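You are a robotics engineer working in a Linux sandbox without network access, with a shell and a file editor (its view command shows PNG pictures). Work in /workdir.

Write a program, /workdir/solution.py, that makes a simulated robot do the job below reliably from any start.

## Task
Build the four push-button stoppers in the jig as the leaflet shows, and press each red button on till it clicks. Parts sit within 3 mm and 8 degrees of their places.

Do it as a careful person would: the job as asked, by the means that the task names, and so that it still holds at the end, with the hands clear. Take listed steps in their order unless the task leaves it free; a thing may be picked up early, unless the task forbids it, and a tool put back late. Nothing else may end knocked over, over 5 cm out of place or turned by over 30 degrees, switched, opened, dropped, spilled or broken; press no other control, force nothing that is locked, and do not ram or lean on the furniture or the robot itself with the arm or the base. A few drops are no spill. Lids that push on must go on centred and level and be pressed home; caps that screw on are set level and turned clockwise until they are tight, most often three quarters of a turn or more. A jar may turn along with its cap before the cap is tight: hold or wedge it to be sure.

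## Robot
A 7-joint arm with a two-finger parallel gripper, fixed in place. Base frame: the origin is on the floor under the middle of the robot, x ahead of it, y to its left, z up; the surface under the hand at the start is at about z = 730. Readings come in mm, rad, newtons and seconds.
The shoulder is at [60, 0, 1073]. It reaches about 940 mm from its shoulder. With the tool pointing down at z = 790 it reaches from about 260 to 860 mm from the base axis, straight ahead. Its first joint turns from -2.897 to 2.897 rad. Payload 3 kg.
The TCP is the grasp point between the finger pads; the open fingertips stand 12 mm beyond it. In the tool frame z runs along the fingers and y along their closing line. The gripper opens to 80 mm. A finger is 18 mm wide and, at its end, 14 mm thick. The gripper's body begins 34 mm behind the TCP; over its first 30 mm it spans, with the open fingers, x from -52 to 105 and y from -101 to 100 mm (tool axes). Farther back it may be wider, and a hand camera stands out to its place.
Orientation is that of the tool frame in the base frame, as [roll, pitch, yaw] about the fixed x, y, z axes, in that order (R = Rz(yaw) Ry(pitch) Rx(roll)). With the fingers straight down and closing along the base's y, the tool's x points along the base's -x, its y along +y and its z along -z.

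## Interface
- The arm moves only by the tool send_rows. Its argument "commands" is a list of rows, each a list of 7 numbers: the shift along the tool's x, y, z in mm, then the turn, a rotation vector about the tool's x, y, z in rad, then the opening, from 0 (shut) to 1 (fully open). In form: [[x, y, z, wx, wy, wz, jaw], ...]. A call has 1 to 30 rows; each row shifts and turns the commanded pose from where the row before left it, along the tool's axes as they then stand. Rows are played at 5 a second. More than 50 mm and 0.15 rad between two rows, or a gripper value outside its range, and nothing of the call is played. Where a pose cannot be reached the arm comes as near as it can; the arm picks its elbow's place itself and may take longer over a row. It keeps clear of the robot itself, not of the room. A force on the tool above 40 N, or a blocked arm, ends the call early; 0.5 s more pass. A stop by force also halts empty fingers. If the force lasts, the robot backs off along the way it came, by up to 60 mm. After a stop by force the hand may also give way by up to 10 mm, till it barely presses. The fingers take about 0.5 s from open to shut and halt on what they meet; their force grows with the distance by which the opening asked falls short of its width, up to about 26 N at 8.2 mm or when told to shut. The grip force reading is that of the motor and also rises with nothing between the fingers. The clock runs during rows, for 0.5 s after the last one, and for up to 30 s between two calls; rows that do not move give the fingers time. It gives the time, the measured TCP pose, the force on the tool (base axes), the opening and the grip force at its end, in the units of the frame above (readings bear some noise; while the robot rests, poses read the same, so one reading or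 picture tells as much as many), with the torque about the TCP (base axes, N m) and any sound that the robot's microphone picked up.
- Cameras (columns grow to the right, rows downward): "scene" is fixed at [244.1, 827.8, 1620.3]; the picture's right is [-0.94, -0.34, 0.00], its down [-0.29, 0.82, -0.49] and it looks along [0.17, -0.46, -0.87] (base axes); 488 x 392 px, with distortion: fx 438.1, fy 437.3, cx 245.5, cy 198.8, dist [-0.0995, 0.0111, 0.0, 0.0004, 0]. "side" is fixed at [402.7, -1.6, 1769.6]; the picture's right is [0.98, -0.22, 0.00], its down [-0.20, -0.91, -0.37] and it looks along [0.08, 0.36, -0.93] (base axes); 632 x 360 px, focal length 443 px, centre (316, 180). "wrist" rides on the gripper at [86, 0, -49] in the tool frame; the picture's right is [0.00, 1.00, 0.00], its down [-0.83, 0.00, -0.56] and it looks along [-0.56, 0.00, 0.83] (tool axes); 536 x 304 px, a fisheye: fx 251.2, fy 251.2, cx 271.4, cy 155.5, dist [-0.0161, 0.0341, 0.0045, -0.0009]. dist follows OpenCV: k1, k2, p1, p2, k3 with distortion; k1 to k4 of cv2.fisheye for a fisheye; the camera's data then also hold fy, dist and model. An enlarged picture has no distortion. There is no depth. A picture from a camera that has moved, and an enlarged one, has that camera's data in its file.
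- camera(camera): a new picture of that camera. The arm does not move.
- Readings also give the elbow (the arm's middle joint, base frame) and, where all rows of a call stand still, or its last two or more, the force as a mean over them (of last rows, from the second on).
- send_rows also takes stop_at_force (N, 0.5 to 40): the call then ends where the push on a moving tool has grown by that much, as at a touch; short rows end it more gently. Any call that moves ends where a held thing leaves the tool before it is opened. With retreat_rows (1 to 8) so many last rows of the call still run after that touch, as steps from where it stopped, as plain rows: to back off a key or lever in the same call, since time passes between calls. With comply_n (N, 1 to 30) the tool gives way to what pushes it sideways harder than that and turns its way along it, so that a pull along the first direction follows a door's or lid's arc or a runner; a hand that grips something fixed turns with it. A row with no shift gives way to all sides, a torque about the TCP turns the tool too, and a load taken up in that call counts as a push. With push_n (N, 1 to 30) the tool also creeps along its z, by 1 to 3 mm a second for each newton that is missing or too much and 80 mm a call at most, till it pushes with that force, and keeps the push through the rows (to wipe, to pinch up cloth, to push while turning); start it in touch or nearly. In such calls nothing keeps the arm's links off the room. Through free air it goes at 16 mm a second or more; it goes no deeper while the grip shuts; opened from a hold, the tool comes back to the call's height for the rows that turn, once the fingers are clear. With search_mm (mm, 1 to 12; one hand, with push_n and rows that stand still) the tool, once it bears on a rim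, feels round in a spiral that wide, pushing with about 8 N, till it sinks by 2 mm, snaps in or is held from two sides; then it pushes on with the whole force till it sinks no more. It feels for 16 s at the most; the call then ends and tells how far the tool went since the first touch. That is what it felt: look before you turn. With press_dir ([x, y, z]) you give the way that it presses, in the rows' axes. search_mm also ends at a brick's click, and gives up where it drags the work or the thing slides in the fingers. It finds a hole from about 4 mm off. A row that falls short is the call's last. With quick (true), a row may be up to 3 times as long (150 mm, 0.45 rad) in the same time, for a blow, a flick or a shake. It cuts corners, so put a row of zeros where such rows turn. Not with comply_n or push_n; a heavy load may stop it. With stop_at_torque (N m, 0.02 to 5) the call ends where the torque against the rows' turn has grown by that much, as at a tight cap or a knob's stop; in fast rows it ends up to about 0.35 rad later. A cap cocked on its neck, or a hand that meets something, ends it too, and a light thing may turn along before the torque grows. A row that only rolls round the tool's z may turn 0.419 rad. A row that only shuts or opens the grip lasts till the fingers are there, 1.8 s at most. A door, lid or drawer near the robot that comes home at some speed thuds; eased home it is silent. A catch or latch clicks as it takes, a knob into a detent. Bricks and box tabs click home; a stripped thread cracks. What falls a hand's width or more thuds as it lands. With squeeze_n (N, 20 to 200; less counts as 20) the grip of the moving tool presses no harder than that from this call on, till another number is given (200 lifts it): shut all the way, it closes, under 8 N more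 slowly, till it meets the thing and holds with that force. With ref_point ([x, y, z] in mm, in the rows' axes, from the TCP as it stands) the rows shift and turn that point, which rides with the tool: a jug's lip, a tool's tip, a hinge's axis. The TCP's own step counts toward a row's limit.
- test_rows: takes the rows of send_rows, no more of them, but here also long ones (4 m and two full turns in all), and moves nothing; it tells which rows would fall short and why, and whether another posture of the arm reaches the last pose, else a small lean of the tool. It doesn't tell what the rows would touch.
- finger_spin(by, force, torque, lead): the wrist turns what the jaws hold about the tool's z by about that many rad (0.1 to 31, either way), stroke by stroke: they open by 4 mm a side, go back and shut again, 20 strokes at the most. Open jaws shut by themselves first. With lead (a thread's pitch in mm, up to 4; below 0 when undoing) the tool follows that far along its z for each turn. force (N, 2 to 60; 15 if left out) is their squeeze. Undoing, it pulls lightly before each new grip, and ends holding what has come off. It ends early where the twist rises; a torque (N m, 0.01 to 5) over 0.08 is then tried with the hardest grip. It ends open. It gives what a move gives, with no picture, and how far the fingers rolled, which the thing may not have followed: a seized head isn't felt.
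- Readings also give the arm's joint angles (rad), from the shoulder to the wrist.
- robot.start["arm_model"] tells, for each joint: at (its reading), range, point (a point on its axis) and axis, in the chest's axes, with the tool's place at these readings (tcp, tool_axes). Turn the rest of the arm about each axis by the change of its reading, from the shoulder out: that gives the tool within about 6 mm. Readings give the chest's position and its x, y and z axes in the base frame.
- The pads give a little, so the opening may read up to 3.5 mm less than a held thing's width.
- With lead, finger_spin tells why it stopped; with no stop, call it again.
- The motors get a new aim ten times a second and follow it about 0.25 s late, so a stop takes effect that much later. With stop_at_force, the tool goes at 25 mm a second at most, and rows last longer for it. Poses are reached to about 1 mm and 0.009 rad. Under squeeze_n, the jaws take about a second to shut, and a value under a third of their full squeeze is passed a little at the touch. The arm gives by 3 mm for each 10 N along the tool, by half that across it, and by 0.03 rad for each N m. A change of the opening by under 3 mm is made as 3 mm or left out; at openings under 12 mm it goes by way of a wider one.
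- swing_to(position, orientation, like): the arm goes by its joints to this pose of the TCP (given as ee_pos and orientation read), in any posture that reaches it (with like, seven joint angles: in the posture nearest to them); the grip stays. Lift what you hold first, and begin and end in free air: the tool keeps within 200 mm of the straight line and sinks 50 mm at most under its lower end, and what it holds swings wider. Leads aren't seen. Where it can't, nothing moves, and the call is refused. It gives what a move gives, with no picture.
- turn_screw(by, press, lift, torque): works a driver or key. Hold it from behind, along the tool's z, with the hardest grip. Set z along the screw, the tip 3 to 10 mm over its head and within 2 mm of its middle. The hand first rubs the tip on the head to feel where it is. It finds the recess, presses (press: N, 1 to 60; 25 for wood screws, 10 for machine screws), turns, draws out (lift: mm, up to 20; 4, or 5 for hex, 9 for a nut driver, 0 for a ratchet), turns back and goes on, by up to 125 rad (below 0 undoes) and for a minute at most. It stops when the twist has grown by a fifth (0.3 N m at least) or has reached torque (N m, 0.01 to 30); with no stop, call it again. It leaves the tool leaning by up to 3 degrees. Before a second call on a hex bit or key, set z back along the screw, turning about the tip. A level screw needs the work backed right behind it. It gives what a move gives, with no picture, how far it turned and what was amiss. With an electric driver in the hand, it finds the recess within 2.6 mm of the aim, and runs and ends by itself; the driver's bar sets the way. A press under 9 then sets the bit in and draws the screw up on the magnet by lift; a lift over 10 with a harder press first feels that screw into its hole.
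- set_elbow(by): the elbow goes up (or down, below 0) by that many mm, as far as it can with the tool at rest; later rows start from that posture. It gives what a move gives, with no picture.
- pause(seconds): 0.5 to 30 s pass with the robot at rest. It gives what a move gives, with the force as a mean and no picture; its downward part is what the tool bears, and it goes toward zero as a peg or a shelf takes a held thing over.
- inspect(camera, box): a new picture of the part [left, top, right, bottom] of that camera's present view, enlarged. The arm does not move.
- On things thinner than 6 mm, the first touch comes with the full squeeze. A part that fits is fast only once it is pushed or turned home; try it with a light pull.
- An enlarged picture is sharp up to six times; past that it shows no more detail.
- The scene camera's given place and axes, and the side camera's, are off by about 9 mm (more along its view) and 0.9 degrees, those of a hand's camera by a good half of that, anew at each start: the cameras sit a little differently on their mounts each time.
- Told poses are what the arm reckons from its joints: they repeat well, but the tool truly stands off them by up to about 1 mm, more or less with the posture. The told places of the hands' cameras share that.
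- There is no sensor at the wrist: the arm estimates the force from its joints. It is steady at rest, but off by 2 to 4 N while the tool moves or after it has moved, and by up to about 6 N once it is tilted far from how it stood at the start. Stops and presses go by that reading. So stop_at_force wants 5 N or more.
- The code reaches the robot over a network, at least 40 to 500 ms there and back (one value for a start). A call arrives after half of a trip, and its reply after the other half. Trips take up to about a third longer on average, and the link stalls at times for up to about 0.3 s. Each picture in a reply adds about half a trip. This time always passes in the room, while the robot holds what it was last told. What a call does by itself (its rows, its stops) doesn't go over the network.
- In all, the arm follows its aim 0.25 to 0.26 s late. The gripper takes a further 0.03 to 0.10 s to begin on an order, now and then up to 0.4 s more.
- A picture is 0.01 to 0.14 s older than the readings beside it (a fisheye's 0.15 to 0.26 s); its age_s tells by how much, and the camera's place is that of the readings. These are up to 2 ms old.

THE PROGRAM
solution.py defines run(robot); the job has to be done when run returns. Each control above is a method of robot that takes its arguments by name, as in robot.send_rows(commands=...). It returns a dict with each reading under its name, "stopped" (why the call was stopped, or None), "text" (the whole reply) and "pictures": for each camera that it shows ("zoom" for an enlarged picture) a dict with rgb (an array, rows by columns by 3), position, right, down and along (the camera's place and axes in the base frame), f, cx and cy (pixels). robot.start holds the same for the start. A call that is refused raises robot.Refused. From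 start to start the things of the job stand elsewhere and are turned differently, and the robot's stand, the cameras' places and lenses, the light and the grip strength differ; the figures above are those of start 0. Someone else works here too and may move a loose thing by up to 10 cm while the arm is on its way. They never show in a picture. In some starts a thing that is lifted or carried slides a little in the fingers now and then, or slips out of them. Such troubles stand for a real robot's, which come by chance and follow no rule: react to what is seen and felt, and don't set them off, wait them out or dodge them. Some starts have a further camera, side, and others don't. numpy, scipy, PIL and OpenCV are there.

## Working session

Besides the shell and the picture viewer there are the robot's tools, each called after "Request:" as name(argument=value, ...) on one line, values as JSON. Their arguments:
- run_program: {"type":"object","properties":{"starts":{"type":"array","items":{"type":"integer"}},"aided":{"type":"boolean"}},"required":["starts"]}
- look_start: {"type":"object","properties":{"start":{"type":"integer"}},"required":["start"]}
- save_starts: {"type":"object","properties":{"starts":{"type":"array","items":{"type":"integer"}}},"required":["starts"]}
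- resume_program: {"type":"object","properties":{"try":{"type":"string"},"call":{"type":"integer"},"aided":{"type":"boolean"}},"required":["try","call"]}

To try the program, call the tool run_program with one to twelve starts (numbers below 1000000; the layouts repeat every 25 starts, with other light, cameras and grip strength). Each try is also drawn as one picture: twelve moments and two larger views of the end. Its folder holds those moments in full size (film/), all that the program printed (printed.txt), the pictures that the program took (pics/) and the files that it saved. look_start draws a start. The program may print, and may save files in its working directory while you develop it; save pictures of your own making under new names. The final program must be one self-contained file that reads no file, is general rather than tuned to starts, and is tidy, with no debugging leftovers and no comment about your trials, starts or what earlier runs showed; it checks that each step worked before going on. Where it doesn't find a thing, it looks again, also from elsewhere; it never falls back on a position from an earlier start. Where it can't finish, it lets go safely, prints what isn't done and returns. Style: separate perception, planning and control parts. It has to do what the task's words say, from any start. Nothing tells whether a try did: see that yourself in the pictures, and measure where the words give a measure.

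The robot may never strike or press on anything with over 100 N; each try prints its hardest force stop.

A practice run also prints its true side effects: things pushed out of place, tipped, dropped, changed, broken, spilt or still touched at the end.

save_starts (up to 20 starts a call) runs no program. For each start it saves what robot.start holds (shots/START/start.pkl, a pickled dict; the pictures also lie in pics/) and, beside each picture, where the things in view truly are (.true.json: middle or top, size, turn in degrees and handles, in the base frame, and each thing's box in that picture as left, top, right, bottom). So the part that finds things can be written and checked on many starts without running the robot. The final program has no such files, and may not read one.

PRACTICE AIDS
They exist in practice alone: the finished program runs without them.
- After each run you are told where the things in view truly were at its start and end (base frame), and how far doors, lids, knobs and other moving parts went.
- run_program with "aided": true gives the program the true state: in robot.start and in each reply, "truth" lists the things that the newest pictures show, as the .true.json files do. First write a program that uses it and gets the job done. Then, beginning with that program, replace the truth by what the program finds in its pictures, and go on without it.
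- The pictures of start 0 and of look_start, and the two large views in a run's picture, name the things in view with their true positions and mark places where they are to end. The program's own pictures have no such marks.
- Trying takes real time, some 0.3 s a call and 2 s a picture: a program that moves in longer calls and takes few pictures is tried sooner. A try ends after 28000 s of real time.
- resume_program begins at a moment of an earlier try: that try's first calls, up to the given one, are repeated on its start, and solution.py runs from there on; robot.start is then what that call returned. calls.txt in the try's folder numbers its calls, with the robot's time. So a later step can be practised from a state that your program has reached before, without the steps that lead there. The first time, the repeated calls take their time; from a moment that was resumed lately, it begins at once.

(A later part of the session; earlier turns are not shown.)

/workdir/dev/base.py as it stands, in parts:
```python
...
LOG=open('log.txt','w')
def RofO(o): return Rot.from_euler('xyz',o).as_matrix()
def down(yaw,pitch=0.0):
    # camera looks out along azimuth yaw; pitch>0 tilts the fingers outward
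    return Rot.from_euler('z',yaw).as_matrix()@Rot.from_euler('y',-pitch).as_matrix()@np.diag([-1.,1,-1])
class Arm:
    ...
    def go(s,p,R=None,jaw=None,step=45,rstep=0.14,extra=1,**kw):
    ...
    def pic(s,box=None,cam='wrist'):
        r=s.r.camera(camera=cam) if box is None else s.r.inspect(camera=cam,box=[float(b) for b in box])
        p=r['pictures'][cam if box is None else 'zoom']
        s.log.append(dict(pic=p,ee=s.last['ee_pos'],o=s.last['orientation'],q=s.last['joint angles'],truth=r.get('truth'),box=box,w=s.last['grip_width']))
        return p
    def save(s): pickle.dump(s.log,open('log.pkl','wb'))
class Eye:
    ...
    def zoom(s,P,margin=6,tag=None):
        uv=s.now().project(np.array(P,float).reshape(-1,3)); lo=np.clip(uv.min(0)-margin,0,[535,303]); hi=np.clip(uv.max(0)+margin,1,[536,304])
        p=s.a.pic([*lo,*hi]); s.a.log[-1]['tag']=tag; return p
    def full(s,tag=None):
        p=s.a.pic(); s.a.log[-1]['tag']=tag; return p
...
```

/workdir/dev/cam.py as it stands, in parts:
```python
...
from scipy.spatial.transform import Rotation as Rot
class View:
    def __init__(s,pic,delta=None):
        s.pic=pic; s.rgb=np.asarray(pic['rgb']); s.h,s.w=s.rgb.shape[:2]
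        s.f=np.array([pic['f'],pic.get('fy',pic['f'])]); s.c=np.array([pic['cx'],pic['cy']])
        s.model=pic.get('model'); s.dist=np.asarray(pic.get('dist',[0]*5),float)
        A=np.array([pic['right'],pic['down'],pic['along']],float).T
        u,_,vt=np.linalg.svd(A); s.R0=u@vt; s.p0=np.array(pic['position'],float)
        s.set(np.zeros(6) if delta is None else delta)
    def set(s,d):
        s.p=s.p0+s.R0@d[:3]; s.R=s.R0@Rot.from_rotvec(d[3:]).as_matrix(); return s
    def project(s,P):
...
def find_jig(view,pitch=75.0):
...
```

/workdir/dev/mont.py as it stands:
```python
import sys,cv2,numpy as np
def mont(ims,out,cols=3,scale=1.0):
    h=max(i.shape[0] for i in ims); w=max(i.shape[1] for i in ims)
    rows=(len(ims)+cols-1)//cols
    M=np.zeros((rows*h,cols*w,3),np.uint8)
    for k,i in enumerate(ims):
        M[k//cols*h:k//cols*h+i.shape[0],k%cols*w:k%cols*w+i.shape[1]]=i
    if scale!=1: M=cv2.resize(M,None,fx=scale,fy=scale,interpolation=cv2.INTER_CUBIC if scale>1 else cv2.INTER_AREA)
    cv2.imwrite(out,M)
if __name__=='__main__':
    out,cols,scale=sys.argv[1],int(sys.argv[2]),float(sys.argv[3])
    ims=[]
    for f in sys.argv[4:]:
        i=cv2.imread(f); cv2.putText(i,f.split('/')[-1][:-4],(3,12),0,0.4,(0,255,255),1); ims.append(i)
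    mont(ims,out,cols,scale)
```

View /tmp/a.png

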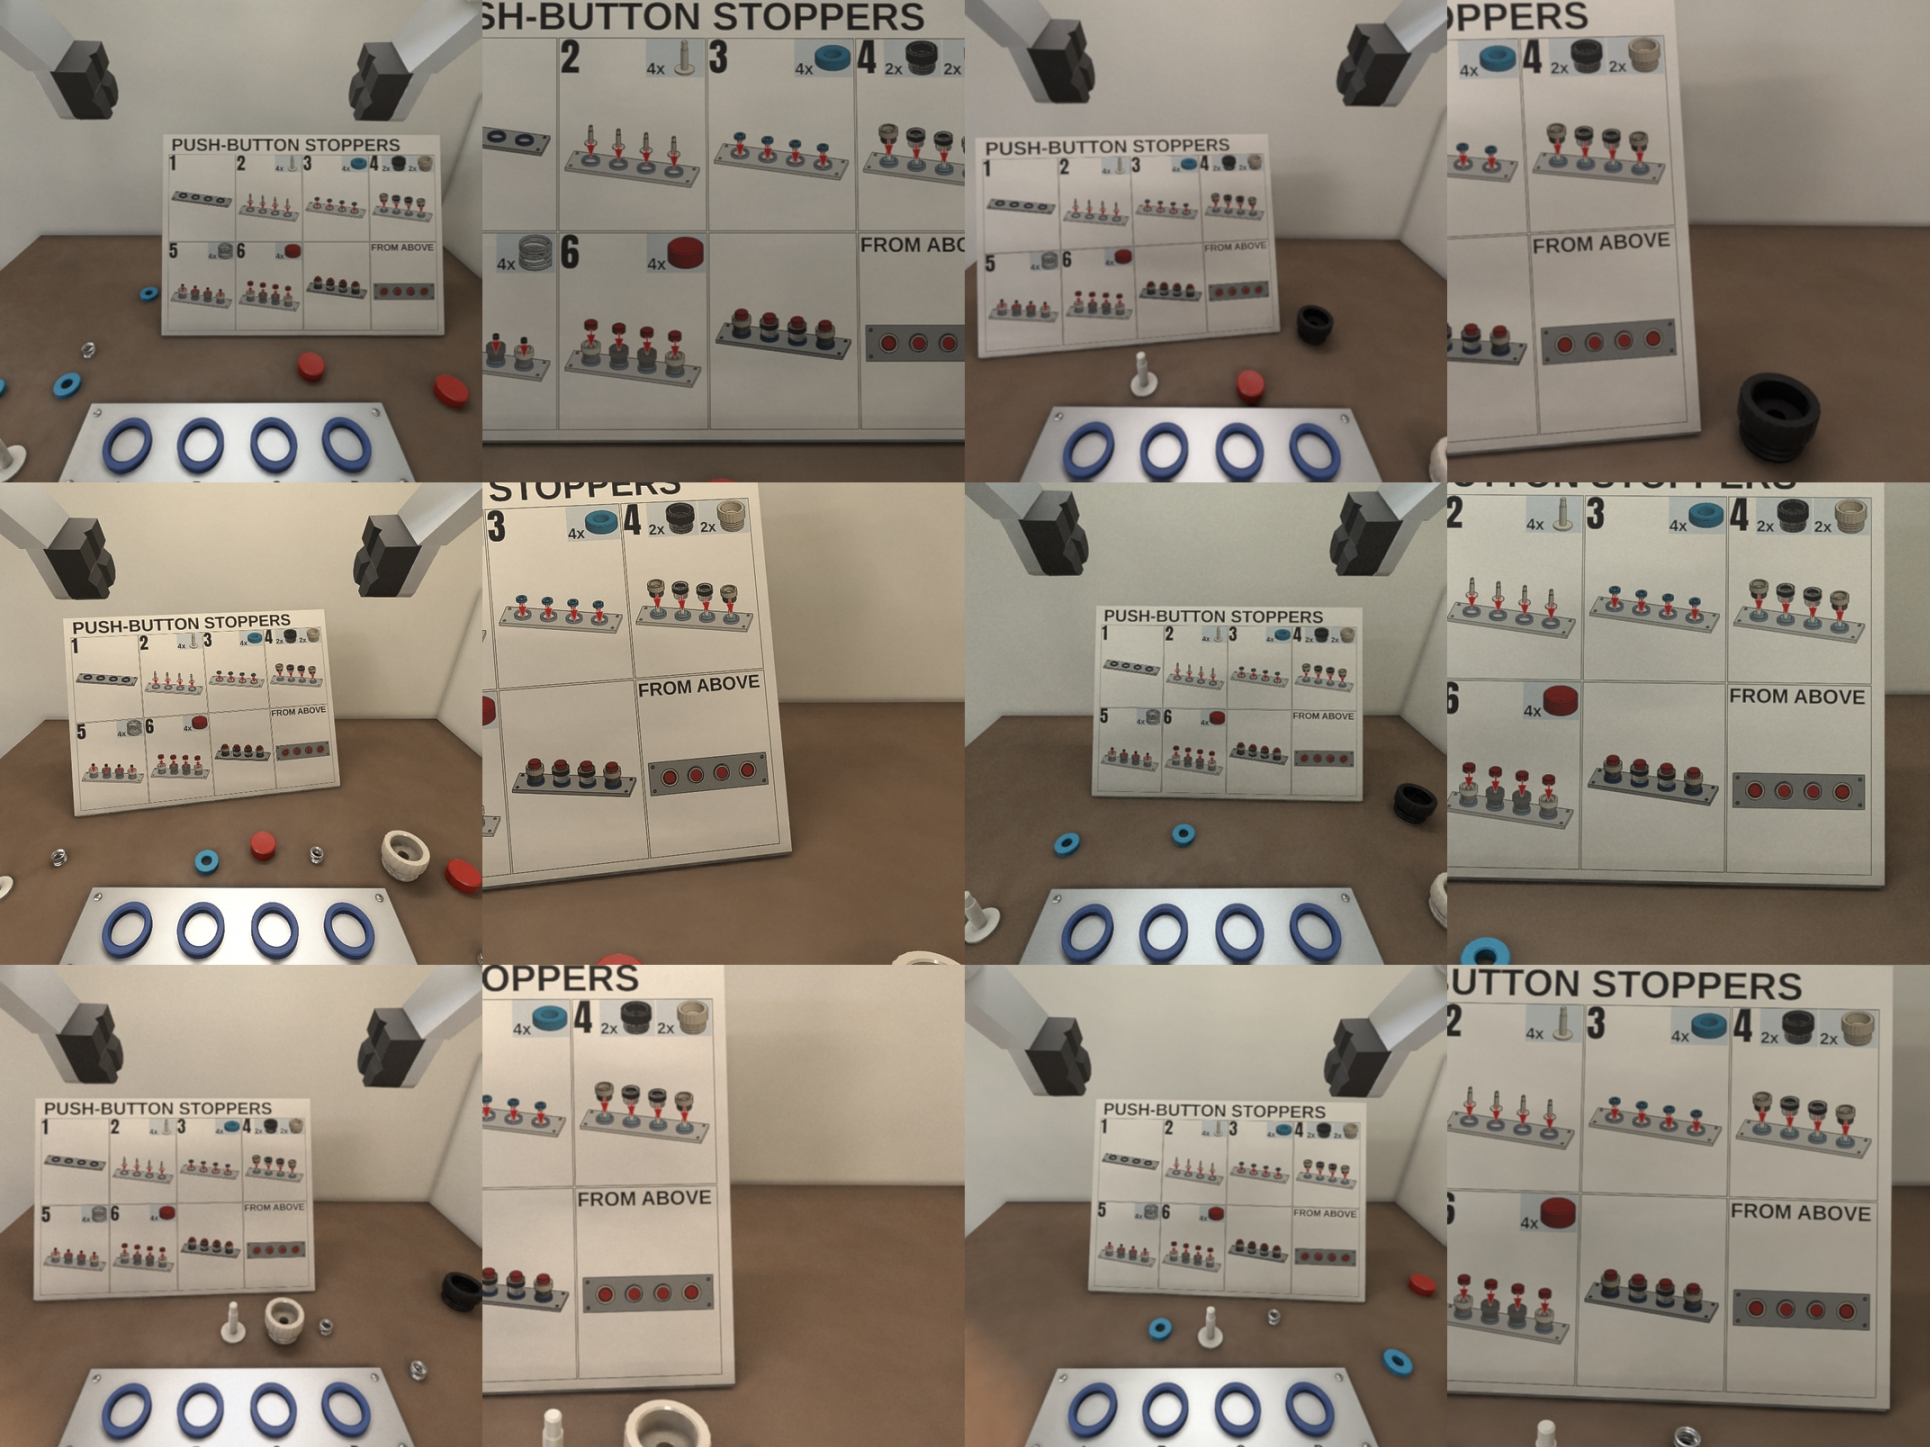

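```bash
cd /workdir; cat > dev/calib0.py <<'E'
import sys; sys.path.insert(0,'dev')
from cam import *
import pickle,glob
from scipy.optimize import least_squares
from scipy.ndimage import map_coordinates
from mont import mont
def circ(c,r,t): return np.stack([c[0]+r*np.cos(t),c[1]+r*np.sin(t),np.full_like(t,c[2])],-1)
def model(x,g,v):
    # x: jig cx,cy,z(top),yaw ; g: pitch, Ro, Ri, h, chamfer_out, chamfer_in
    P=[];N=[];S=[]
    t=np.linspace(0,2*np.pi,72,endpoint=False)
    for k in range(4):
        c=np.array([x[0]+(k-1.5)*g[0]*np.cos(x[3]),x[1]+(k-1.5)*g[0]*np.sin(x[3]),x[2]])
        d=v.p[:2]-c[:2]; a0=np.arctan2(d[1],d[0])
        near=np.linspace(-1.2,1.2,24)
        for r,z,tt,sg in ((g[1],-g[4],a0+np.pi+near,1),(g[1],-g[3],a0+near,1),(g[2],-g[5],a0+near*0.6,-1),(g[2],-g[3],a0+np.pi+near*0.6,-1)):
            P.append(circ(c+[0,0,z],r,tt)); N.append(sg*np.stack([np.cos(tt),np.sin(tt),0*tt],-1))
    return np.vstack(P),np.vstack(N)
def run(f,g,free,show=None):
    L=pickle.load(open(f,'rb')); V=[View(l['pic']) for l in L if l['tag']=='cal']
    Q=find_jig(V[1])[1]; d=Q[3]-Q[0]; x=np.array([*Q.mean(0),745,np.arctan2(d[1],d[0])]); delta=np.zeros(6); g=np.array(g,float)
    F=[]
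    for v in V:
        im=v.rgb.astype(np.float32); F.append(cv2.GaussianBlur(im[...,0]+im[...,1],(0,0),0.7))
    off=[]
    for v in V:
        im=v.rgb.astype(np.float32); b=np.clip((im[...,2]-0.5*(im[...,0]+im[...,1]))/(im.sum(-1)/3+25),0,0.3)
        t=np.linspace(0,6.28,24); P=np.vstack([circ([x[0]+(k-1.5)*75*np.cos(x[3]),x[1]+(k-1.5)*75*np.sin(x[3]),742],21,t) for k in range(4)])
        uv=v.project(P); D=np.stack(np.meshgrid(np.arange(-30,31),np.arange(-30,31)),-1).reshape(-1,1,2); b=cv2.GaussianBlur(b,(0,0),3)
        s=map_coordinates(b,(uv+D)[...,::-1].transpose(2,0,1),order=1).mean(1); off.append((P,uv+D[s.argmax()]))
    def r0(p):
        return np.concatenate([(v.set(p[:6]).project(P+p[6:9])-uv).ravel() for v,(P,uv) in zip(V,off)]+[p[:3]*0.3,p[3:6]*200])
    p=least_squares(r0,np.zeros(9)).x; delta=p[:6]; x[:3]=np.array([x[0],x[1],745])+p[6:9]
    for rng in (8,5,3,2,2):
        obs=[]
        for v,I in zip(V,F):
            v.set(delta); P,N=model(x,g,v); uv=v.project(P); T=np.cross([0,0,1.],N); tt=v.project(P+0.1*T)-uv; n=np.stack([tt[:,1],-tt[:,0]],-1); n/=np.linalg.norm(n,axis=1,keepdims=True)
            n*=np.sign(((v.project(P+0.1*N)-uv)*n).sum(1))[:,None]
            s=np.arange(-rng-.5,rng+.51,.25); S=uv[:,None]+n[:,None]*s[None,:,None]
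            prof=map_coordinates(I,S[...,::-1].transpose(2,0,1),order=3); dp=prof[:,4:]-prof[:,:-4]; k=dp.argmax(1); ok=(k>0)&(k<dp.shape[1]-1)&(dp.max(1)>20)&(uv.min(1)>10)&(uv.max(1)<526)
            obs.append((uv+n*s[2:-2][k][:,None],n,ok))
        def res(p):
            gg=g.copy(); gg[free]=p[10:]
            return np.concatenate([(((v.set(p[:6]).project(model(p[6:10],gg,v)[0])-o)*n).sum(1))[ok] for v,(o,n,ok) in zip(V,obs)])
        r=least_squares(res,np.r_[delta,x,g[free]],loss='soft_l1',f_scale=0.5); delta=r.x[:6]; x=r.x[6:10]; g[free]=r.x[10:]
    if show:
        ims=[]
        for v in V:
            im=cv2.resize(v.rgb[...,::-1],None,fx=2,fy=2,interpolation=cv2.INTER_CUBIC)
            for q in v.project(model(x,g,v)[0]): cv2.circle(im,tuple(np.round((q*2+.5)*16).astype(int)),12,(0,255,0),-1,shift=4)
            ims.append(im[380:700])
        mont(ims,show,2,0.9)
    print(f[5:16],'d',delta[:3].round(2),np.degrees(delta[3:]).round(2),'x',x.round(2),'g',g.round(2),'rms',np.sqrt(np.mean(r.fun**2)).round(2))
    return delta,x
if __name__=='__main__':
    out={}
    for i,f in enumerate(sorted(glob.glob('runs/00[45]*/log.pkl'))):
        out[f]=run(f,[75,24.5,17,9,0.7,1.5],[0,1,2,3,5],'/tmp/a.png' if i==0 else None)
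    pickle.dump(out,open('dev/cal0.pkl','wb'))
E
python3 dev/calib0.py
```

```text
004_start0/ d [ 1.04 -3.54 -7.47] [ 0.09  0.05 -0.83] x [481.22 364.71 748.47  -0.78] g [75.01 23.91 16.66  8.74  0.7   1.52] rms 0.28
004_start3/ d [ 2.63 -3.22 -2.52] [ 0.19 -0.56  0.07] x [ 598.07 -233.2   748.87   -1.57] g [74.78 23.85 16.58  8.82  0.7   1.59] rms 0.21
005_start1/ d [-2.19 -1.24 -2.65] [ 0.19  0.18 -0.32] x [410.45 364.61 748.86  -0.79] g [75.17 23.93 16.7   8.82  0.7   1.6 ] rms 0.28
005_start10 d [ 4.58 -5.39  2.3 ] [-0.72 -0.43 -0.51] x [517.18 400.81 750.53  -0.78] g [75.18 23.88 16.74  8.78  0.7   1.64] rms 0.44
005_start2/ d [-1.86 -1.25  1.2 ] [-0.08  0.5   0.27] x [481.21 364.24 749.27  -0.79] g [74.89 23.91 16.58  8.8   0.7   1.59] rms 0.38
005_start4/ d [ 3.28 -6.77  0.48] [ 0.53 -0.36  0.02] x [552.38 435.27 749.35  -0.79] g [75.31 23.99 16.71  8.91  0.7   1.63] rms 0.33
005_start6/ d [ 1.8  -0.93 -0.15] [-0.15 -0.42 -0.57] x [515.62 329.15 748.74  -0.79] g [74.87 23.83 16.63  8.73  0.7   1.57] rms 0.29
005_start8/ d [ 1.29  2.79 -1.11] [ 0.12  0.11 -0.36] x [480.88 293.2  748.64  -0.78] g [74.98 23.87 16.65  8.7   0.7   1.56] rms 0.3
```

View /tmp/a.png

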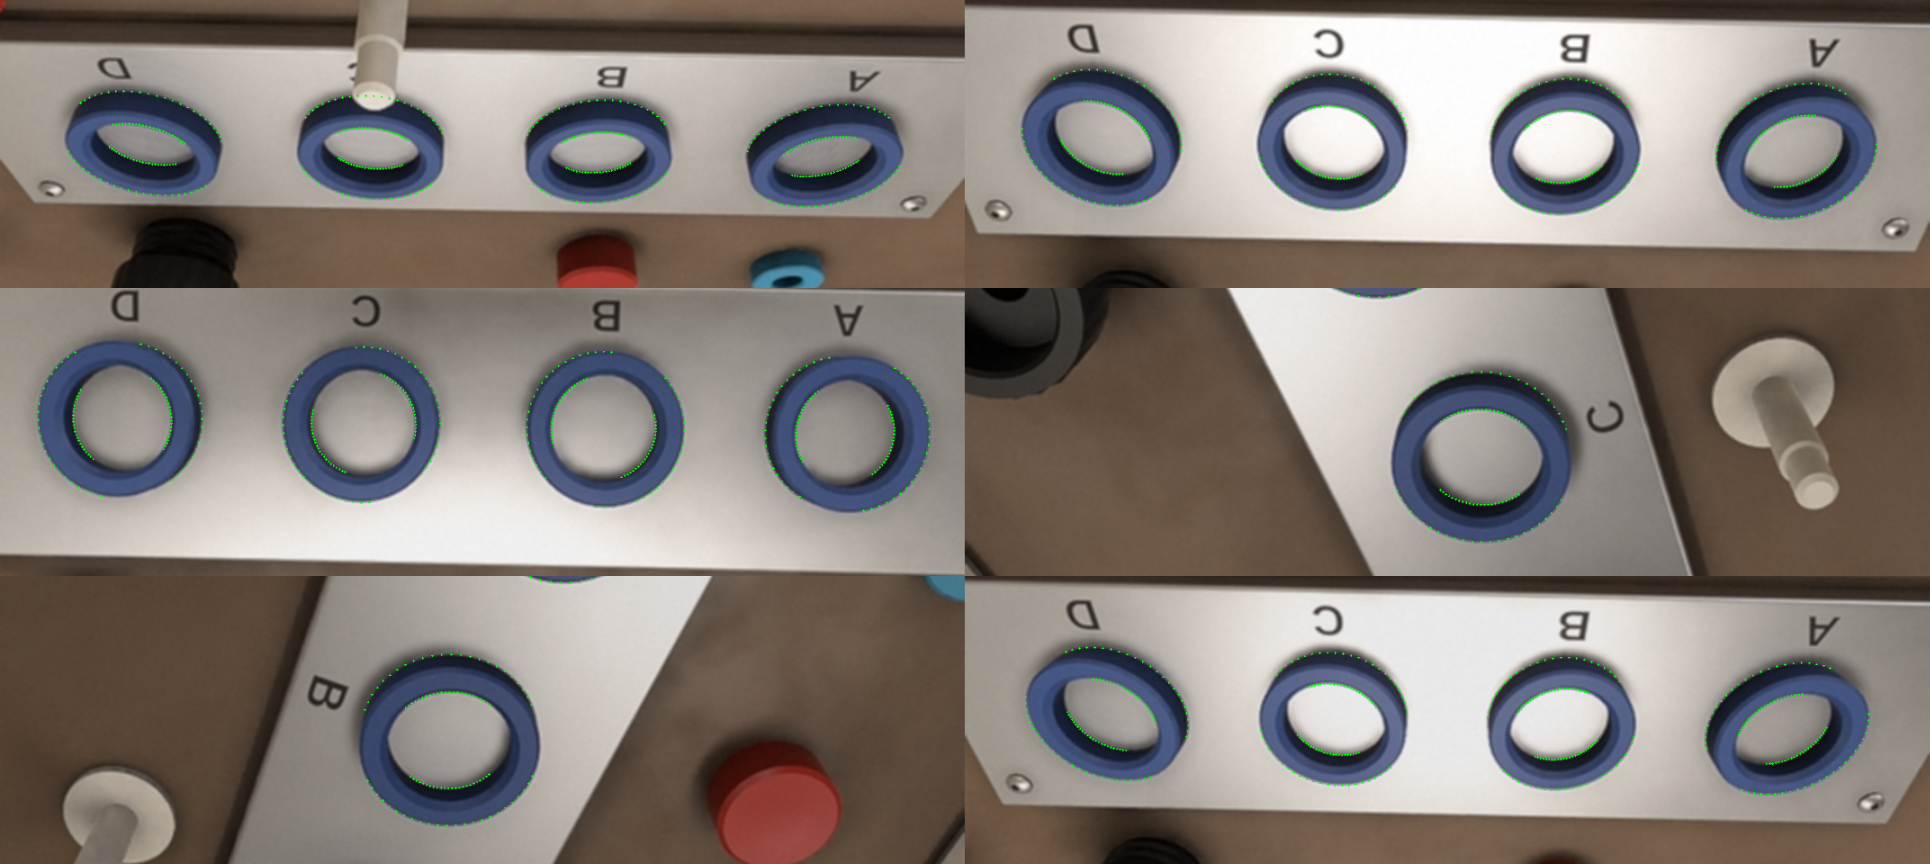

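```bash
cd /workdir; python3 - <<'E'
import re
s=open('dev/cam.py').read()
s=s.replace("s.c=np.array([pic['cx'],pic['cy']])","s.c=np.array([pic['cx'],pic['cy']])-HALF").replace("class View:","HALF=0.5\nclass View:")
open('dev/cam.py','w').write(s)
E
python3 dev/calib0.py
cat > dev/prof.py <<'E'
import sys; sys.path.insert(0,'dev')
from cam import *
import pickle
from scipy.ndimage import map_coordinates
from mont import mont
def rzmap(v,c,rmax,zmax,z0=730,arc=None):
    I=np.log(v.rgb.astype(np.float32)+20); I=cv2.GaussianBlur(I,(0,0),0.8)
    gx=cv2.Sobel(I,-1,1,0)/8; gy=cv2.Sobel(I,-1,0,1)/8
    t=np.linspace(0,2*np.pi,90,endpoint=False)
    r,z=np.meshgrid(np.arange(1,rmax,0.1),np.arange(-3,zmax,0.1))
    out=[]
    for a in t:
        P=np.stack([c[0]+r*np.cos(a),c[1]+r*np.sin(a),z0+z],-1); uv=v.project(P); T=v.project(P+0.1*np.array([-np.sin(a),np.cos(a),0]))-uv; T/=np.linalg.norm(T,axis=-1,keepdims=True)
        uv=uv.astype(np.float32); a_=cv2.remap(gx,uv[...,0],uv[...,1],1); b_=cv2.remap(gy,uv[...,0],uv[...,1],1)
        g=np.linalg.norm(a_*T[...,1:]-b_*T[...,:1],axis=-1); out.append(g/(g+0.03))
    return np.mean(out,0),r,z
def peaks(S,r,z,n=10):
    m=(S==cv2.dilate(S,np.ones((7,7)))); i=np.argwhere(m); i=i[np.argsort(-S[m])][:n]
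    return [(round(r[a,b],1),round(z[a,b],1),round(S[a,b],2)) for a,b in i]
if __name__=='__main__':
    L=pickle.load(open('runs/003_start0/log.pkl','rb')); d=pickle.load(open('dev/cal0.pkl','rb'))['runs/004_start0/log.pkl'][0]
    Z=[l for l in L if l['box'] is not None]
    for l,c,rm,zm in ((Z[2],(444,290),18,60),(Z[3],(351,342),10,17),(Z[4],(459,531),17,12),(Z[5],(546,62),27,41)):
        v=View(l['pic'],d); c=np.array(c,float)
        a=(c-v.p[:2]); a/=np.linalg.norm(a); b=np.array([-a[1],a[0]])
        best=max(((rzmap(v,c+b*o,rm,zm)[0].max(),o) for o in np.arange(-1.5,1.51,0.15)))
        S,r,z=rzmap(v,c+b*best[1],rm,zm); print(c,best,[tuple(map(float,p)) for p in peaks(S,r,z,12)])
E
python3 dev/prof.py
```

```text
004_start0/ d [ 0.74 -3.84 -7.74] [ 0.08  0.05 -0.87] x [481.21 364.7  748.51  -0.78] g [75.11 23.93 16.69  8.75  0.7   1.53] rms 0.27
004_start3/ d [ 2.36 -3.53 -2.75] [ 0.18 -0.56  0.04] x [ 598.06 -233.2   748.9    -1.57] g [74.86 23.87 16.6   8.83  0.7   1.61] rms 0.22
005_start1/ d [-2.49 -1.5  -2.86] [ 0.19  0.18 -0.36] x [410.46 364.61 748.9   -0.79] g [75.25 23.95 16.72  8.84  0.7   1.62] rms 0.29
005_start10 d [ 4.35 -5.68  2.12] [-0.72 -0.43 -0.54] x [517.18 400.82 750.58  -0.78] g [75.25 23.9  16.77  8.81  0.7   1.65] rms 0.46
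005_start2/ d [-2.16 -1.53  1.02] [-0.09  0.51  0.22] x [481.2  364.23 749.29  -0.79] g [74.97 23.93 16.6   8.81  0.7   1.6 ] rms 0.38
005_start4/ d [ 3.02 -7.04  0.23] [ 0.52 -0.36 -0.  ] x [552.37 435.26 749.37  -0.79] g [75.39 24.01 16.74  8.9   0.7   1.63] rms 0.33
005_start6/ d [ 1.53 -1.19 -0.35] [-0.15 -0.42 -0.61] x [515.63 329.16 748.78   2.35] g [74.94 23.86 16.65  8.72  0.7   1.57] rms 0.28
005_start8/ d [ 0.98  2.51 -1.29] [ 0.11  0.12 -0.39] x [480.88 293.21 748.67  -0.78] g [75.05 23.89 16.67  8.7   0.7   1.56] rms 0.29
[444. 290.] (np.float64(0.819785938469012), np.float64(-8.881784197001252e-16)) [(16.0, 4.5, 0.82), (4.8, 55.0, 0.75), (16.5, 3.1, 0.73), (5.9, 41.6, 0.63), (3.4, 56.5, 0.62), (5.6, 43.7, 0.57), (4.8, 42.6, 0.52), (1.1, 35.3, 0.51), (7.0, 45.5, 0.47), (7.9, 44.5, 0.47), (1.8, 51.3, 0.46), (5.8, 5.1, 0.45)]
[351. 342.] (np.float64(0.8242018946648781), np.float64(0.14999999999999902)) [(7.7, 13.6, 0.82), (6.2, 13.2, 0.78), (8.0, 2.5, 0.78), (6.9, 9.3, 0.77), (1.9, 8.8, 0.77), (1.0, 7.7, 0.76), (1.2, 9.4, 0.75), (4.9, 11.9, 0.74), (5.5, 11.3, 0.74), (5.9, 8.1, 0.74), (4.4, 6.3, 0.74), (5.5, 7.7, 0.73)]
[459. 531.] (np.float64(0.905858527378987), np.float64(-0.1500000000000008)) [(6.4, 8.3, 0.91), (15.0, 8.5, 0.85), (7.4, 9.4, 0.78), (14.2, 9.4, 0.72), (1.2, 7.9, 0.62), (3.9, 4.6, 0.62), (2.9, 3.1, 0.59), (14.9, 0.7, 0.55), (4.1, 11.2, 0.53), (5.2, 9.9, 0.52), (2.4, 6.4, 0.51), (1.4, 4.9, 0.51)]
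[546.  62.] (np.float64(0.8956808153287996), np.float64(-0.3000000000000007)) [(6.3, 22.6, 0.9), (17.7, 37.2, 0.85), (24.0, 38.5, 0.75), (1.1, 16.0, 0.69), (2.5, 17.9, 0.68), (18.9, 38.6, 0.65), (4.1, 19.4, 0.65), (1.8, 16.6, 0.61), (1.7, 19.5, 0.57), (3.4, 26.1, 0.56), (1.2, 20.3, 0.52), (21.3, 5.3, 0.52)]
```

```bash
cd /workdir; cat > dev/fit.py <<'E'
class Solid:
    """A solid of revolution; the profile runs anticlockwise in (r, z)."""
    def __init__(s,profile,zmin=-1e9):
        s.profile=np.array(profile,float); s.radius,s.height=s.profile.max(0); s.zmin=zmin
        s.mask=np.zeros((int(s.height*10)+2,int(s.radius*10)+2),np.uint8)
        cv2.fillPoly(s.mask,[np.round(s.profile*160).astype(np.int32)],1,shift=4)
        s.mask=cv2.erode(s.mask,np.ones((3,3),np.uint8))
    def inside(s,P):
        r=np.round(np.hypot(P[...,0],P[...,1])*10).astype(int); z=np.round(P[...,2]*10).astype(int)
        ok=(z>0)&(z<s.mask.shape[0])&(r<s.mask.shape[1])
        return ok&(s.mask[np.clip(z,0,s.mask.shape[0]-1),np.minimum(r,s.mask.shape[1]-1)]>0)
    def edges(s,eye,step=1.0):
        P,T=[],[]; pr=s.profile; az=np.arctan2(eye[1],eye[0]); rho=np.hypot(eye[0],eye[1])
        for i,(r,z) in enumerate(pr):
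            r2,z2=pr[(i+1)%len(pr)]
            if r<=0: continue
            if z>=s.zmin:
                t=np.linspace(0,2*np.pi,max(12,int(2*np.pi*r/step)),endpoint=False)
                P.append(np.stack([r*np.cos(t),r*np.sin(t),z+0*t],1)); T.append(np.stack([-np.sin(t),np.cos(t),0*t],1))
            if z2-z>2.5 and r2==r and rho>r:
                zz=np.arange(z+step,z2-step/2,step); zz=zz[zz>=s.zmin]
                for t in az+np.array([-1,1])*np.arccos(r/rho):
                    P.append(np.stack([r*np.cos(t)+0*zz,r*np.sin(t)+0*zz,zz],1)); T.append(np.tile([0,0,1.],(len(zz),1)))
        P,T=np.vstack(P),np.vstack(T); d=eye-P; d/=np.linalg.norm(d,axis=1,keepdims=True)
        seen=~s.inside(P[:,None]+d[:,None]*(0.25*1.12**np.arange(50))[:,None]).any(1)
        return P[seen],T[seen]
STEM=Solid([(0,0),(15.4,0),(16,0.6),(16,4),(5.8,4),(5.8,42.2),(5.2,43),(4.8,43),(4.8,54.6),(3.4,56),(0,56)])
TIP=Solid(STEM.profile,zmin=41)
SEAL=Solid([(7.4,0),(14.2,0),(15,0.8),(15,8.2),(14.2,9),(7.4,9),(6.4,8),(6.4,1)])
BODY=Solid([(6.3,0),(19,0),(20.5,2),(20.5,19),(24,19),(25,20),(25,37),(24,38),(18.9,38),(17.7,36.8),(17.7,22),(6.3,22)],zmin=21)
SPRING=Solid([(6.2,0),(7.8,0),(7.8,13.3),(6.2,13.3)])
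BUTTON=Solid([(0,0),(16.2,0),(17,0.8),(17,16),(16,17),(0,17)])
def gradients(v,sigma):
    I=cv2.GaussianBlur(np.log(v.rgb.astype(np.float32)+20),(0,0),sigma)
    return np.concatenate([cv2.Sobel(I,-1,1,0),cv2.Sobel(I,-1,0,1)],-1)*(sigma/8)
def strength(G,uv,n):
    uv=uv.astype(np.float32); gx=cv2.remap(np.ascontiguousarray(G[...,:3]),uv[...,0],uv[...,1],cv2.INTER_LINEAR); gy=cv2.remap(np.ascontiguousarray(G[...,3:]),uv[...,0],uv[...,1],cv2.INTER_LINEAR)
    return np.linalg.norm(gx*n[...,:1]+gy*n[...,1:],axis=-1)
def normals(v,P,T):
    uv=v.project(P); t=v.project(P+0.1*T)-uv; t/=np.linalg.norm(t,axis=-1,keepdims=True)+1e-9
    return uv,np.stack([t[...,1],-t[...,0]],-1)
def fingers_hide(P,eye,tool,width):
    p,R=tool; Q=(P-p)@R; e=(eye-p)@R
    S=Q[:,None]+(e-Q)[:,None]*np.linspace(0,1,120)[:,None]
    y=np.abs(S[...,1])-width/2
    return ((np.abs(S[...,0])<10.5)&(S[...,2]<13)&(y>-0.5)&(y<15+np.clip(-S[...,2]-6,0,15))).any(1)
def fit(v,solid,foot,reach,free=(0,1),R=np.eye(3),hide=None,show=None):
    foot=np.array(foot,float); scale=v.f[0]/np.linalg.norm(foot-v.p)
    def pts(foot,R,step):
        P,T=solid.edges((v.p-foot)@R,step); P,T=P@R.T,T@R.T
        uv=v.project(P+foot); ok=(uv>3).all(1)&(uv<[v.w-4,v.h-4]).all(1)
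        if hide is not None: ok&=~fingers_hide(P+foot,v.p,*hide)
        return P[ok],T[ok]
    for rr in (reach,reach/5):
        res=rr/10; P,T=pts(foot,R,1.5); G=gradients(v,max(1,res*scale*0.6)); _,n=normals(v,P+foot,T)
        D=np.stack(np.meshgrid(*[np.arange(-10,11)*res]*2,[0.]),-1).reshape(-1,1,3)
        g=strength(G,v.project(P+foot+D),n[None]); foot=foot+D[(g/(g+0.04)).mean(1).argmax(),0]
    G=gradients(v,1.0); free=list(free); mid=np.array([0,0,solid.height/2])
    for rng in (4,3,2,2,1.5,1.5):
        P,T=pts(foot,R,0.7); uv,n=normals(v,P+foot,T); s=np.arange(-2*rng,2*rng+.1,.25)
        g=strength(G,uv[:,None]+n[:,None]*s[:,None],n[:,None])
        pk=(g[:,1:-1]>=g[:,:-2])&(g[:,1:-1]>g[:,2:]); w=g[:,1:-1]/(g[:,1:-1]+0.03); k=(pk*w*np.exp(-0.5*(s[1:-1]/rng)**2)).argmax(1); i=np.arange(len(k))
        e=s[1:-1][k]; w=(pk*w)[i,k]**2/(1+(2*e/rng)**2)
        J=np.stack([((v.project(P+foot+0.01*d)-uv)*n).sum(1)*100 for d in [*np.eye(3),*[np.cross(a,P-R@mid) for a in np.eye(3)[:2]]]],1)[:,free]
        dx=np.zeros(5); dx[free]=np.linalg.solve(J.T@(J*w[:,None])+np.eye(len(free)),J.T@(w*e))
        c=foot+R@mid+dx[:3]; R=Rot.from_rotvec([dx[3],dx[4],0]).as_matrix()@R; foot=c-R@mid
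    score=np.mean((np.abs(e)<1.5)&(g[i,k+1]>0.015)&pk[i,k])
    if show is not None:
        im=cv2.resize(v.rgb[...,::-1],None,fx=1.5,fy=1.5,interpolation=cv2.INTER_CUBIC)
        for q in uv: cv2.circle(im,tuple(np.round((q*1.5+.25)*16).astype(int)),12,(0,255,0),-1,shift=4)
        show.append(im)
    return foot,R[:,2],score
E
cat > /tmp/m.py <<'E'
import sys; sys.path.insert(0,'dev')
from cam import *; from mont import mont
import pickle,time
exec(open('dev/fit.py').read())
L=pickle.load(open('runs/003_start0/log.pkl','rb')); d=pickle.load(open('dev/cal0.pkl','rb'))['runs/004_start0/log.pkl'][0]
Z=[l for l in L if l['box'] is not None]; ims=[]
for l,c,S in ((Z[2],(444,290),STEM),(Z[3],(351,342),SPRING),(Z[4],(459,531),SEAL),(Z[5],(546,62),BODY)):
    v=View(l['pic'],d)
    for fr in ((0,1),(0,1,2),(0,1,2,3,4)):
        t=time.time(); f,a,s=fit(v,S,[c[0]+3,c[1]-2,730],8,fr,show=ims if len(fr)==3 else None); print(c,f.round(2),a.round(3),round(s,2),round(time.time()-t,2))
mont([i[60:760,100:700] for i in ims],'/tmp/a.png',4,0.8)
E
python3 /tmp/m.py
```

```text
(444, 290) [444.18 290.31 730.  ] [0. 0. 1.] 0.84 0.17
(444, 290) [444.08 290.17 730.26] [0. 0. 1.] 0.84 0.12
(444, 290) [444.   290.12 730.5 ] [-0.001 -0.004  1.   ] 0.85 0.11
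(351, 342) [350.91 342.2  730.  ] [0. 0. 1.] 0.58 0.08
(351, 342) [351.61 343.12 728.97] [0. 0. 1.] 0.54 0.09
(351, 342) [351.08 342.53 729.53] [0.018 0.011 1.   ] 0.63 0.08
(459, 531) [459.21 530.9  730.  ] [0. 0. 1.] 0.89 0.11
(459, 531) [458.74 530.9  730.62] [0. 0. 1.] 0.91 0.11
(459, 531) [458.75 530.91 730.6 ] [-0.    -0.001  1.   ] 0.91 0.11
(546, 62) [546.55  61.73 730.  ] [0. 0. 1.] 0.7 0.14
(546, 62) [545.98  61.71 730.53] [0. 0. 1.] 0.73 0.14
(546, 62) [545.9   61.74 730.57] [ 0.001 -0.001  1.   ] 0.74 0.14
```

View /tmp/a.png

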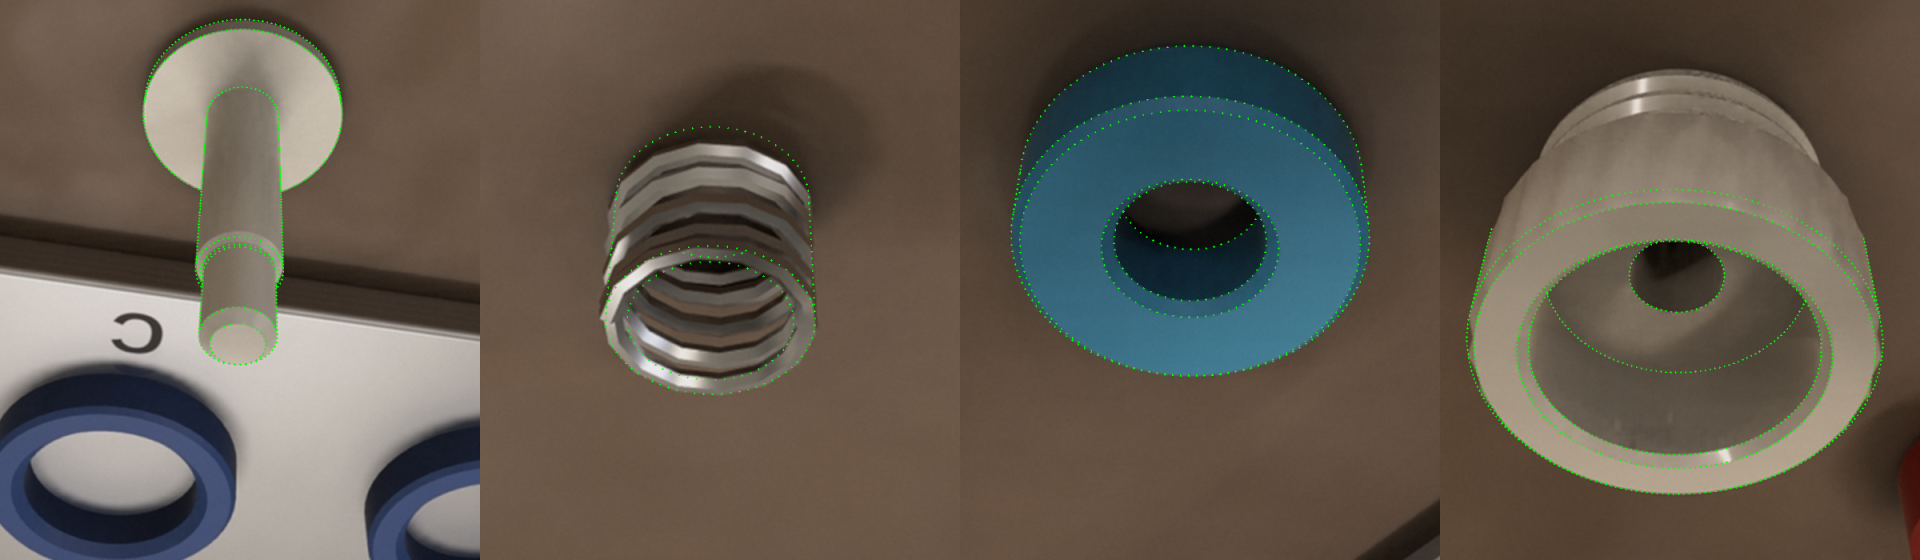

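```bash
cd /workdir; cat > dev/exp1.py <<'E'
DELTA=np.array([0.74,-3.84,-7.74,*np.radians([0.08,0.05,-0.87])])
def log(*a): print(*a,file=LOG,flush=True)
class X:
    def __init__(s,robot):
        s.a=Arm(robot); s.e=Eye(s.a); s.k=0; s.robot=robot
    def tcp(s): return np.array(s.a.last['ee_pos']),RofO(s.a.last['orientation'])
    def exact(s,p,R=None,n=3):
        a=s.a; p=np.array(p,float); R=a.R if R is None else R
        a.go(p,R)
        for i in range(n):
            q,Q=s.tcp(); e=p-q
            log('   resid',e.round(2),Rot.from_matrix(R@Q.T).as_rotvec().round(4))
            if np.abs(e).max()<0.25: break
            a.go(a.p+e)
    def see(s,solid,foot,reach,free=(0,1),held=False,name=''):
        foot=np.array(foot,float); r=solid.radius+reach if solid is not TIP else 14
        z0=0 if solid is not TIP else 35
        p=s.e.zoom([foot+[i*r,j*r,k] for i in (-1,1) for j in (-1,1) for k in (z0,solid.height)],8,name); ims=[]
        f,ax,sc=fit(View(p,DELTA),solid,foot,reach,free,hide=(s.tcp(),s.a.last['grip_width']),show=ims)
        s.k+=1; cv2.imwrite(f'v{s.k:02d}_{name}.png',ims[0]); q,Q=s.tcp()
        log('SEE',name,f.round(2),ax.round(3),round(sc,2),'in tool',((f-q)@Q).round(2)); return f
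    def touch(s,dz,force,step=1.0,**kw):
        a=s.a; n=int(np.ceil(dz/step)); l=a.r.send_rows(commands=[[0,0,dz/n,0,0,0,a.jaw]]*n,stop_at_force=force,**kw); a.last=l; a.p=s.tcp()[0]
        log('TOUCH',l['text'].replace('\n',' | ')); return l
def run(robot):
    x=X(robot); a=x.a; az=np.radians(45); R=down(az); A=np.array([481.21,364.7])+37.5*np.array([-0.7071,0.7071]); A=np.array([*A,740])
    def pick(solid,xy,ztcp,jaw,name,sq=200):
        a.go([*a.p[:2],900]); a.go([*xy,900],R); a.go([*xy,730+solid.height+40],jaw=jaw,extra=2)
        f=x.see(solid,[*xy,730],10,name=name); x.exact([*f[:2],a.p[2]],n=2); x.exact([*f[:2],ztcp],n=1)
        l=a.go(a.p,jaw=0,extra=5,squeeze_n=sq); log(l['text'].replace('\n',' | ')); a.go([*a.p[:2],860],extra=2)
        q,Q=x.tcp(); h=x.see(solid,q-[0,0,ztcp-730],4,(0,1,2,3,4),name='held_'+name); return h-q
    def over(h,tip,z):
        a.go(np.r_[tip[:2],850]-[h[0],h[1],0],R); x.exact(np.r_[tip[:2],z]-h)
    def release(w):
        a.go(a.p,jaw=w/80,extra=3); a.go([*a.p[:2],835],extra=2)
    h=pick(STEM,(444,290),775,0.45,'stem'); over(h,A,753); x.see(STEM,x.tcp()[0]+h,2,(0,1,2),name='stem_over'); x.touch(15,6); release(35)
    t=x.see(STEM,A,3,(0,1,2),name='stem_in'); t=x.see(TIP,A,3,name='tip')
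    h=pick(SEAL,(198,479),743.5,0.65,'seal',20); over(h,t,800); x.see(SEAL,x.tcp()[0]+h,2,(0,1,2),name='seal_over'); x.touch(20,6); x.touch(20,6); x.e.full(); release(45); x.e.full()
    t=x.see(TIP,A,3,name='tip'); x.see(SEAL,A+[0,0,4],3,(0,1,2),name='seal_in')
    h=pick(BODY,(546,62),760,0.9,'body'); over(h,t,800); x.touch(25,6); x.touch(25,6); x.e.full(); release(70)
    t=x.see(TIP,A,3,name='tip'); x.see(BODY,A+[0,0,13],3,(0,1,2),name='body_in')
    h=pick(SPRING,(351,342),747,0.45,'spring',20); over(h,t,800); x.touch(10,6); x.e.full(); release(30)
    t=x.see(TIP,A,3,name='tip')
    a.save()
E
cat dev/cam.py dev/base.py dev/fit.py dev/exp1.py > solution.py
```

```text
(no output)
```

Request:
run_program(starts=[0])

```text
start 0: the program ran to its end; ended at 125 s after 90 calls; force stops 0; side effects: none; picture: runs/006_start0/film.png
truly, at the start (base frame, mm): valve stem middle [357.0, 590.0, 758.0], turned -42.0 degrees; valve seal middle [430.0, 669.0, 734.0], turned -120.0 degrees; cream stopper body middle [813.0, 130.0, 749.0], turned -165.0 degrees; button spring middle [258.0, 310.0, 737.0], turned -58.0 degrees; valve stem middle [296.0, 657.0, 758.0], turned 26.0 degrees; valve seal middle [459.0, 531.0, 734.0], turned -71.0 degrees; black stopper body middle [721.0, 66.0, 749.0], turned 72.0 degrees; button spring middle [664.0, 178.0, 737.0], turned -172.0 degrees; valve stem middle [444.0, 290.0, 758.0], turned 174.0 degrees; valve seal middle [198.0, 479.0, 734.0], turned 156.0 degrees; black stopper body middle [632.0, 339.0, 749.0], turned 25.0 degrees; button spring middle [351.0, 342.0, 737.0], turned -41.0 degrees; valve stem middle [282.0, 424.0, 758.0], turned 54.0 degrees; valve seal middle [138.0, 543.0,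 734.0], turned -73.0 degrees; cream stopper body middle [546.0, 62.0, 749.0], turned 38.0 degrees; button spring middle [464.0, 105.0, 737.0], turned 72.0 degrees
truly, at the end (base frame, mm): valve stem middle [357.0, 590.0, 758.0], turned -42.0 degrees; valve seal middle [430.0, 669.0, 734.0], turned -120.0 degrees; cream stopper body middle [813.0, 130.0, 749.0], turned -165.0 degrees; button spring middle [258.0, 310.0, 737.0], turned -58.0 degrees; valve stem middle [296.0, 657.0, 758.0], turned 26.0 degrees; valve seal middle [459.0, 531.0, 734.0], turned -71.0 degrees; black stopper body middle [721.0, 66.0, 749.0], turned 72.0 degrees; button spring middle [664.0, 178.0, 737.0], turned -172.0 degrees; valve stem middle [455.0, 391.0, 768.0], turned 176.0 degrees; valve seal middle [455.0, 390.0, 749.0], turned 157.0 degrees; black stopper body middle [632.0, 339.0, 749.0], turned 25.0 degrees; button spring middle [332.0, 410.0, 737.0], turned -41.0 degrees; valve stem middle [283.0, 424.0, 758.0], turned 54.0 degrees; valve seal middle [138.0, 543.0, 734.0], turned -73.0 degrees; cream stopper body middle [456.0, 391.0, 772.0], turned 39.0 degrees; push button middle [513.0, 466.0, 739.0], turned -64.0 degrees
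```

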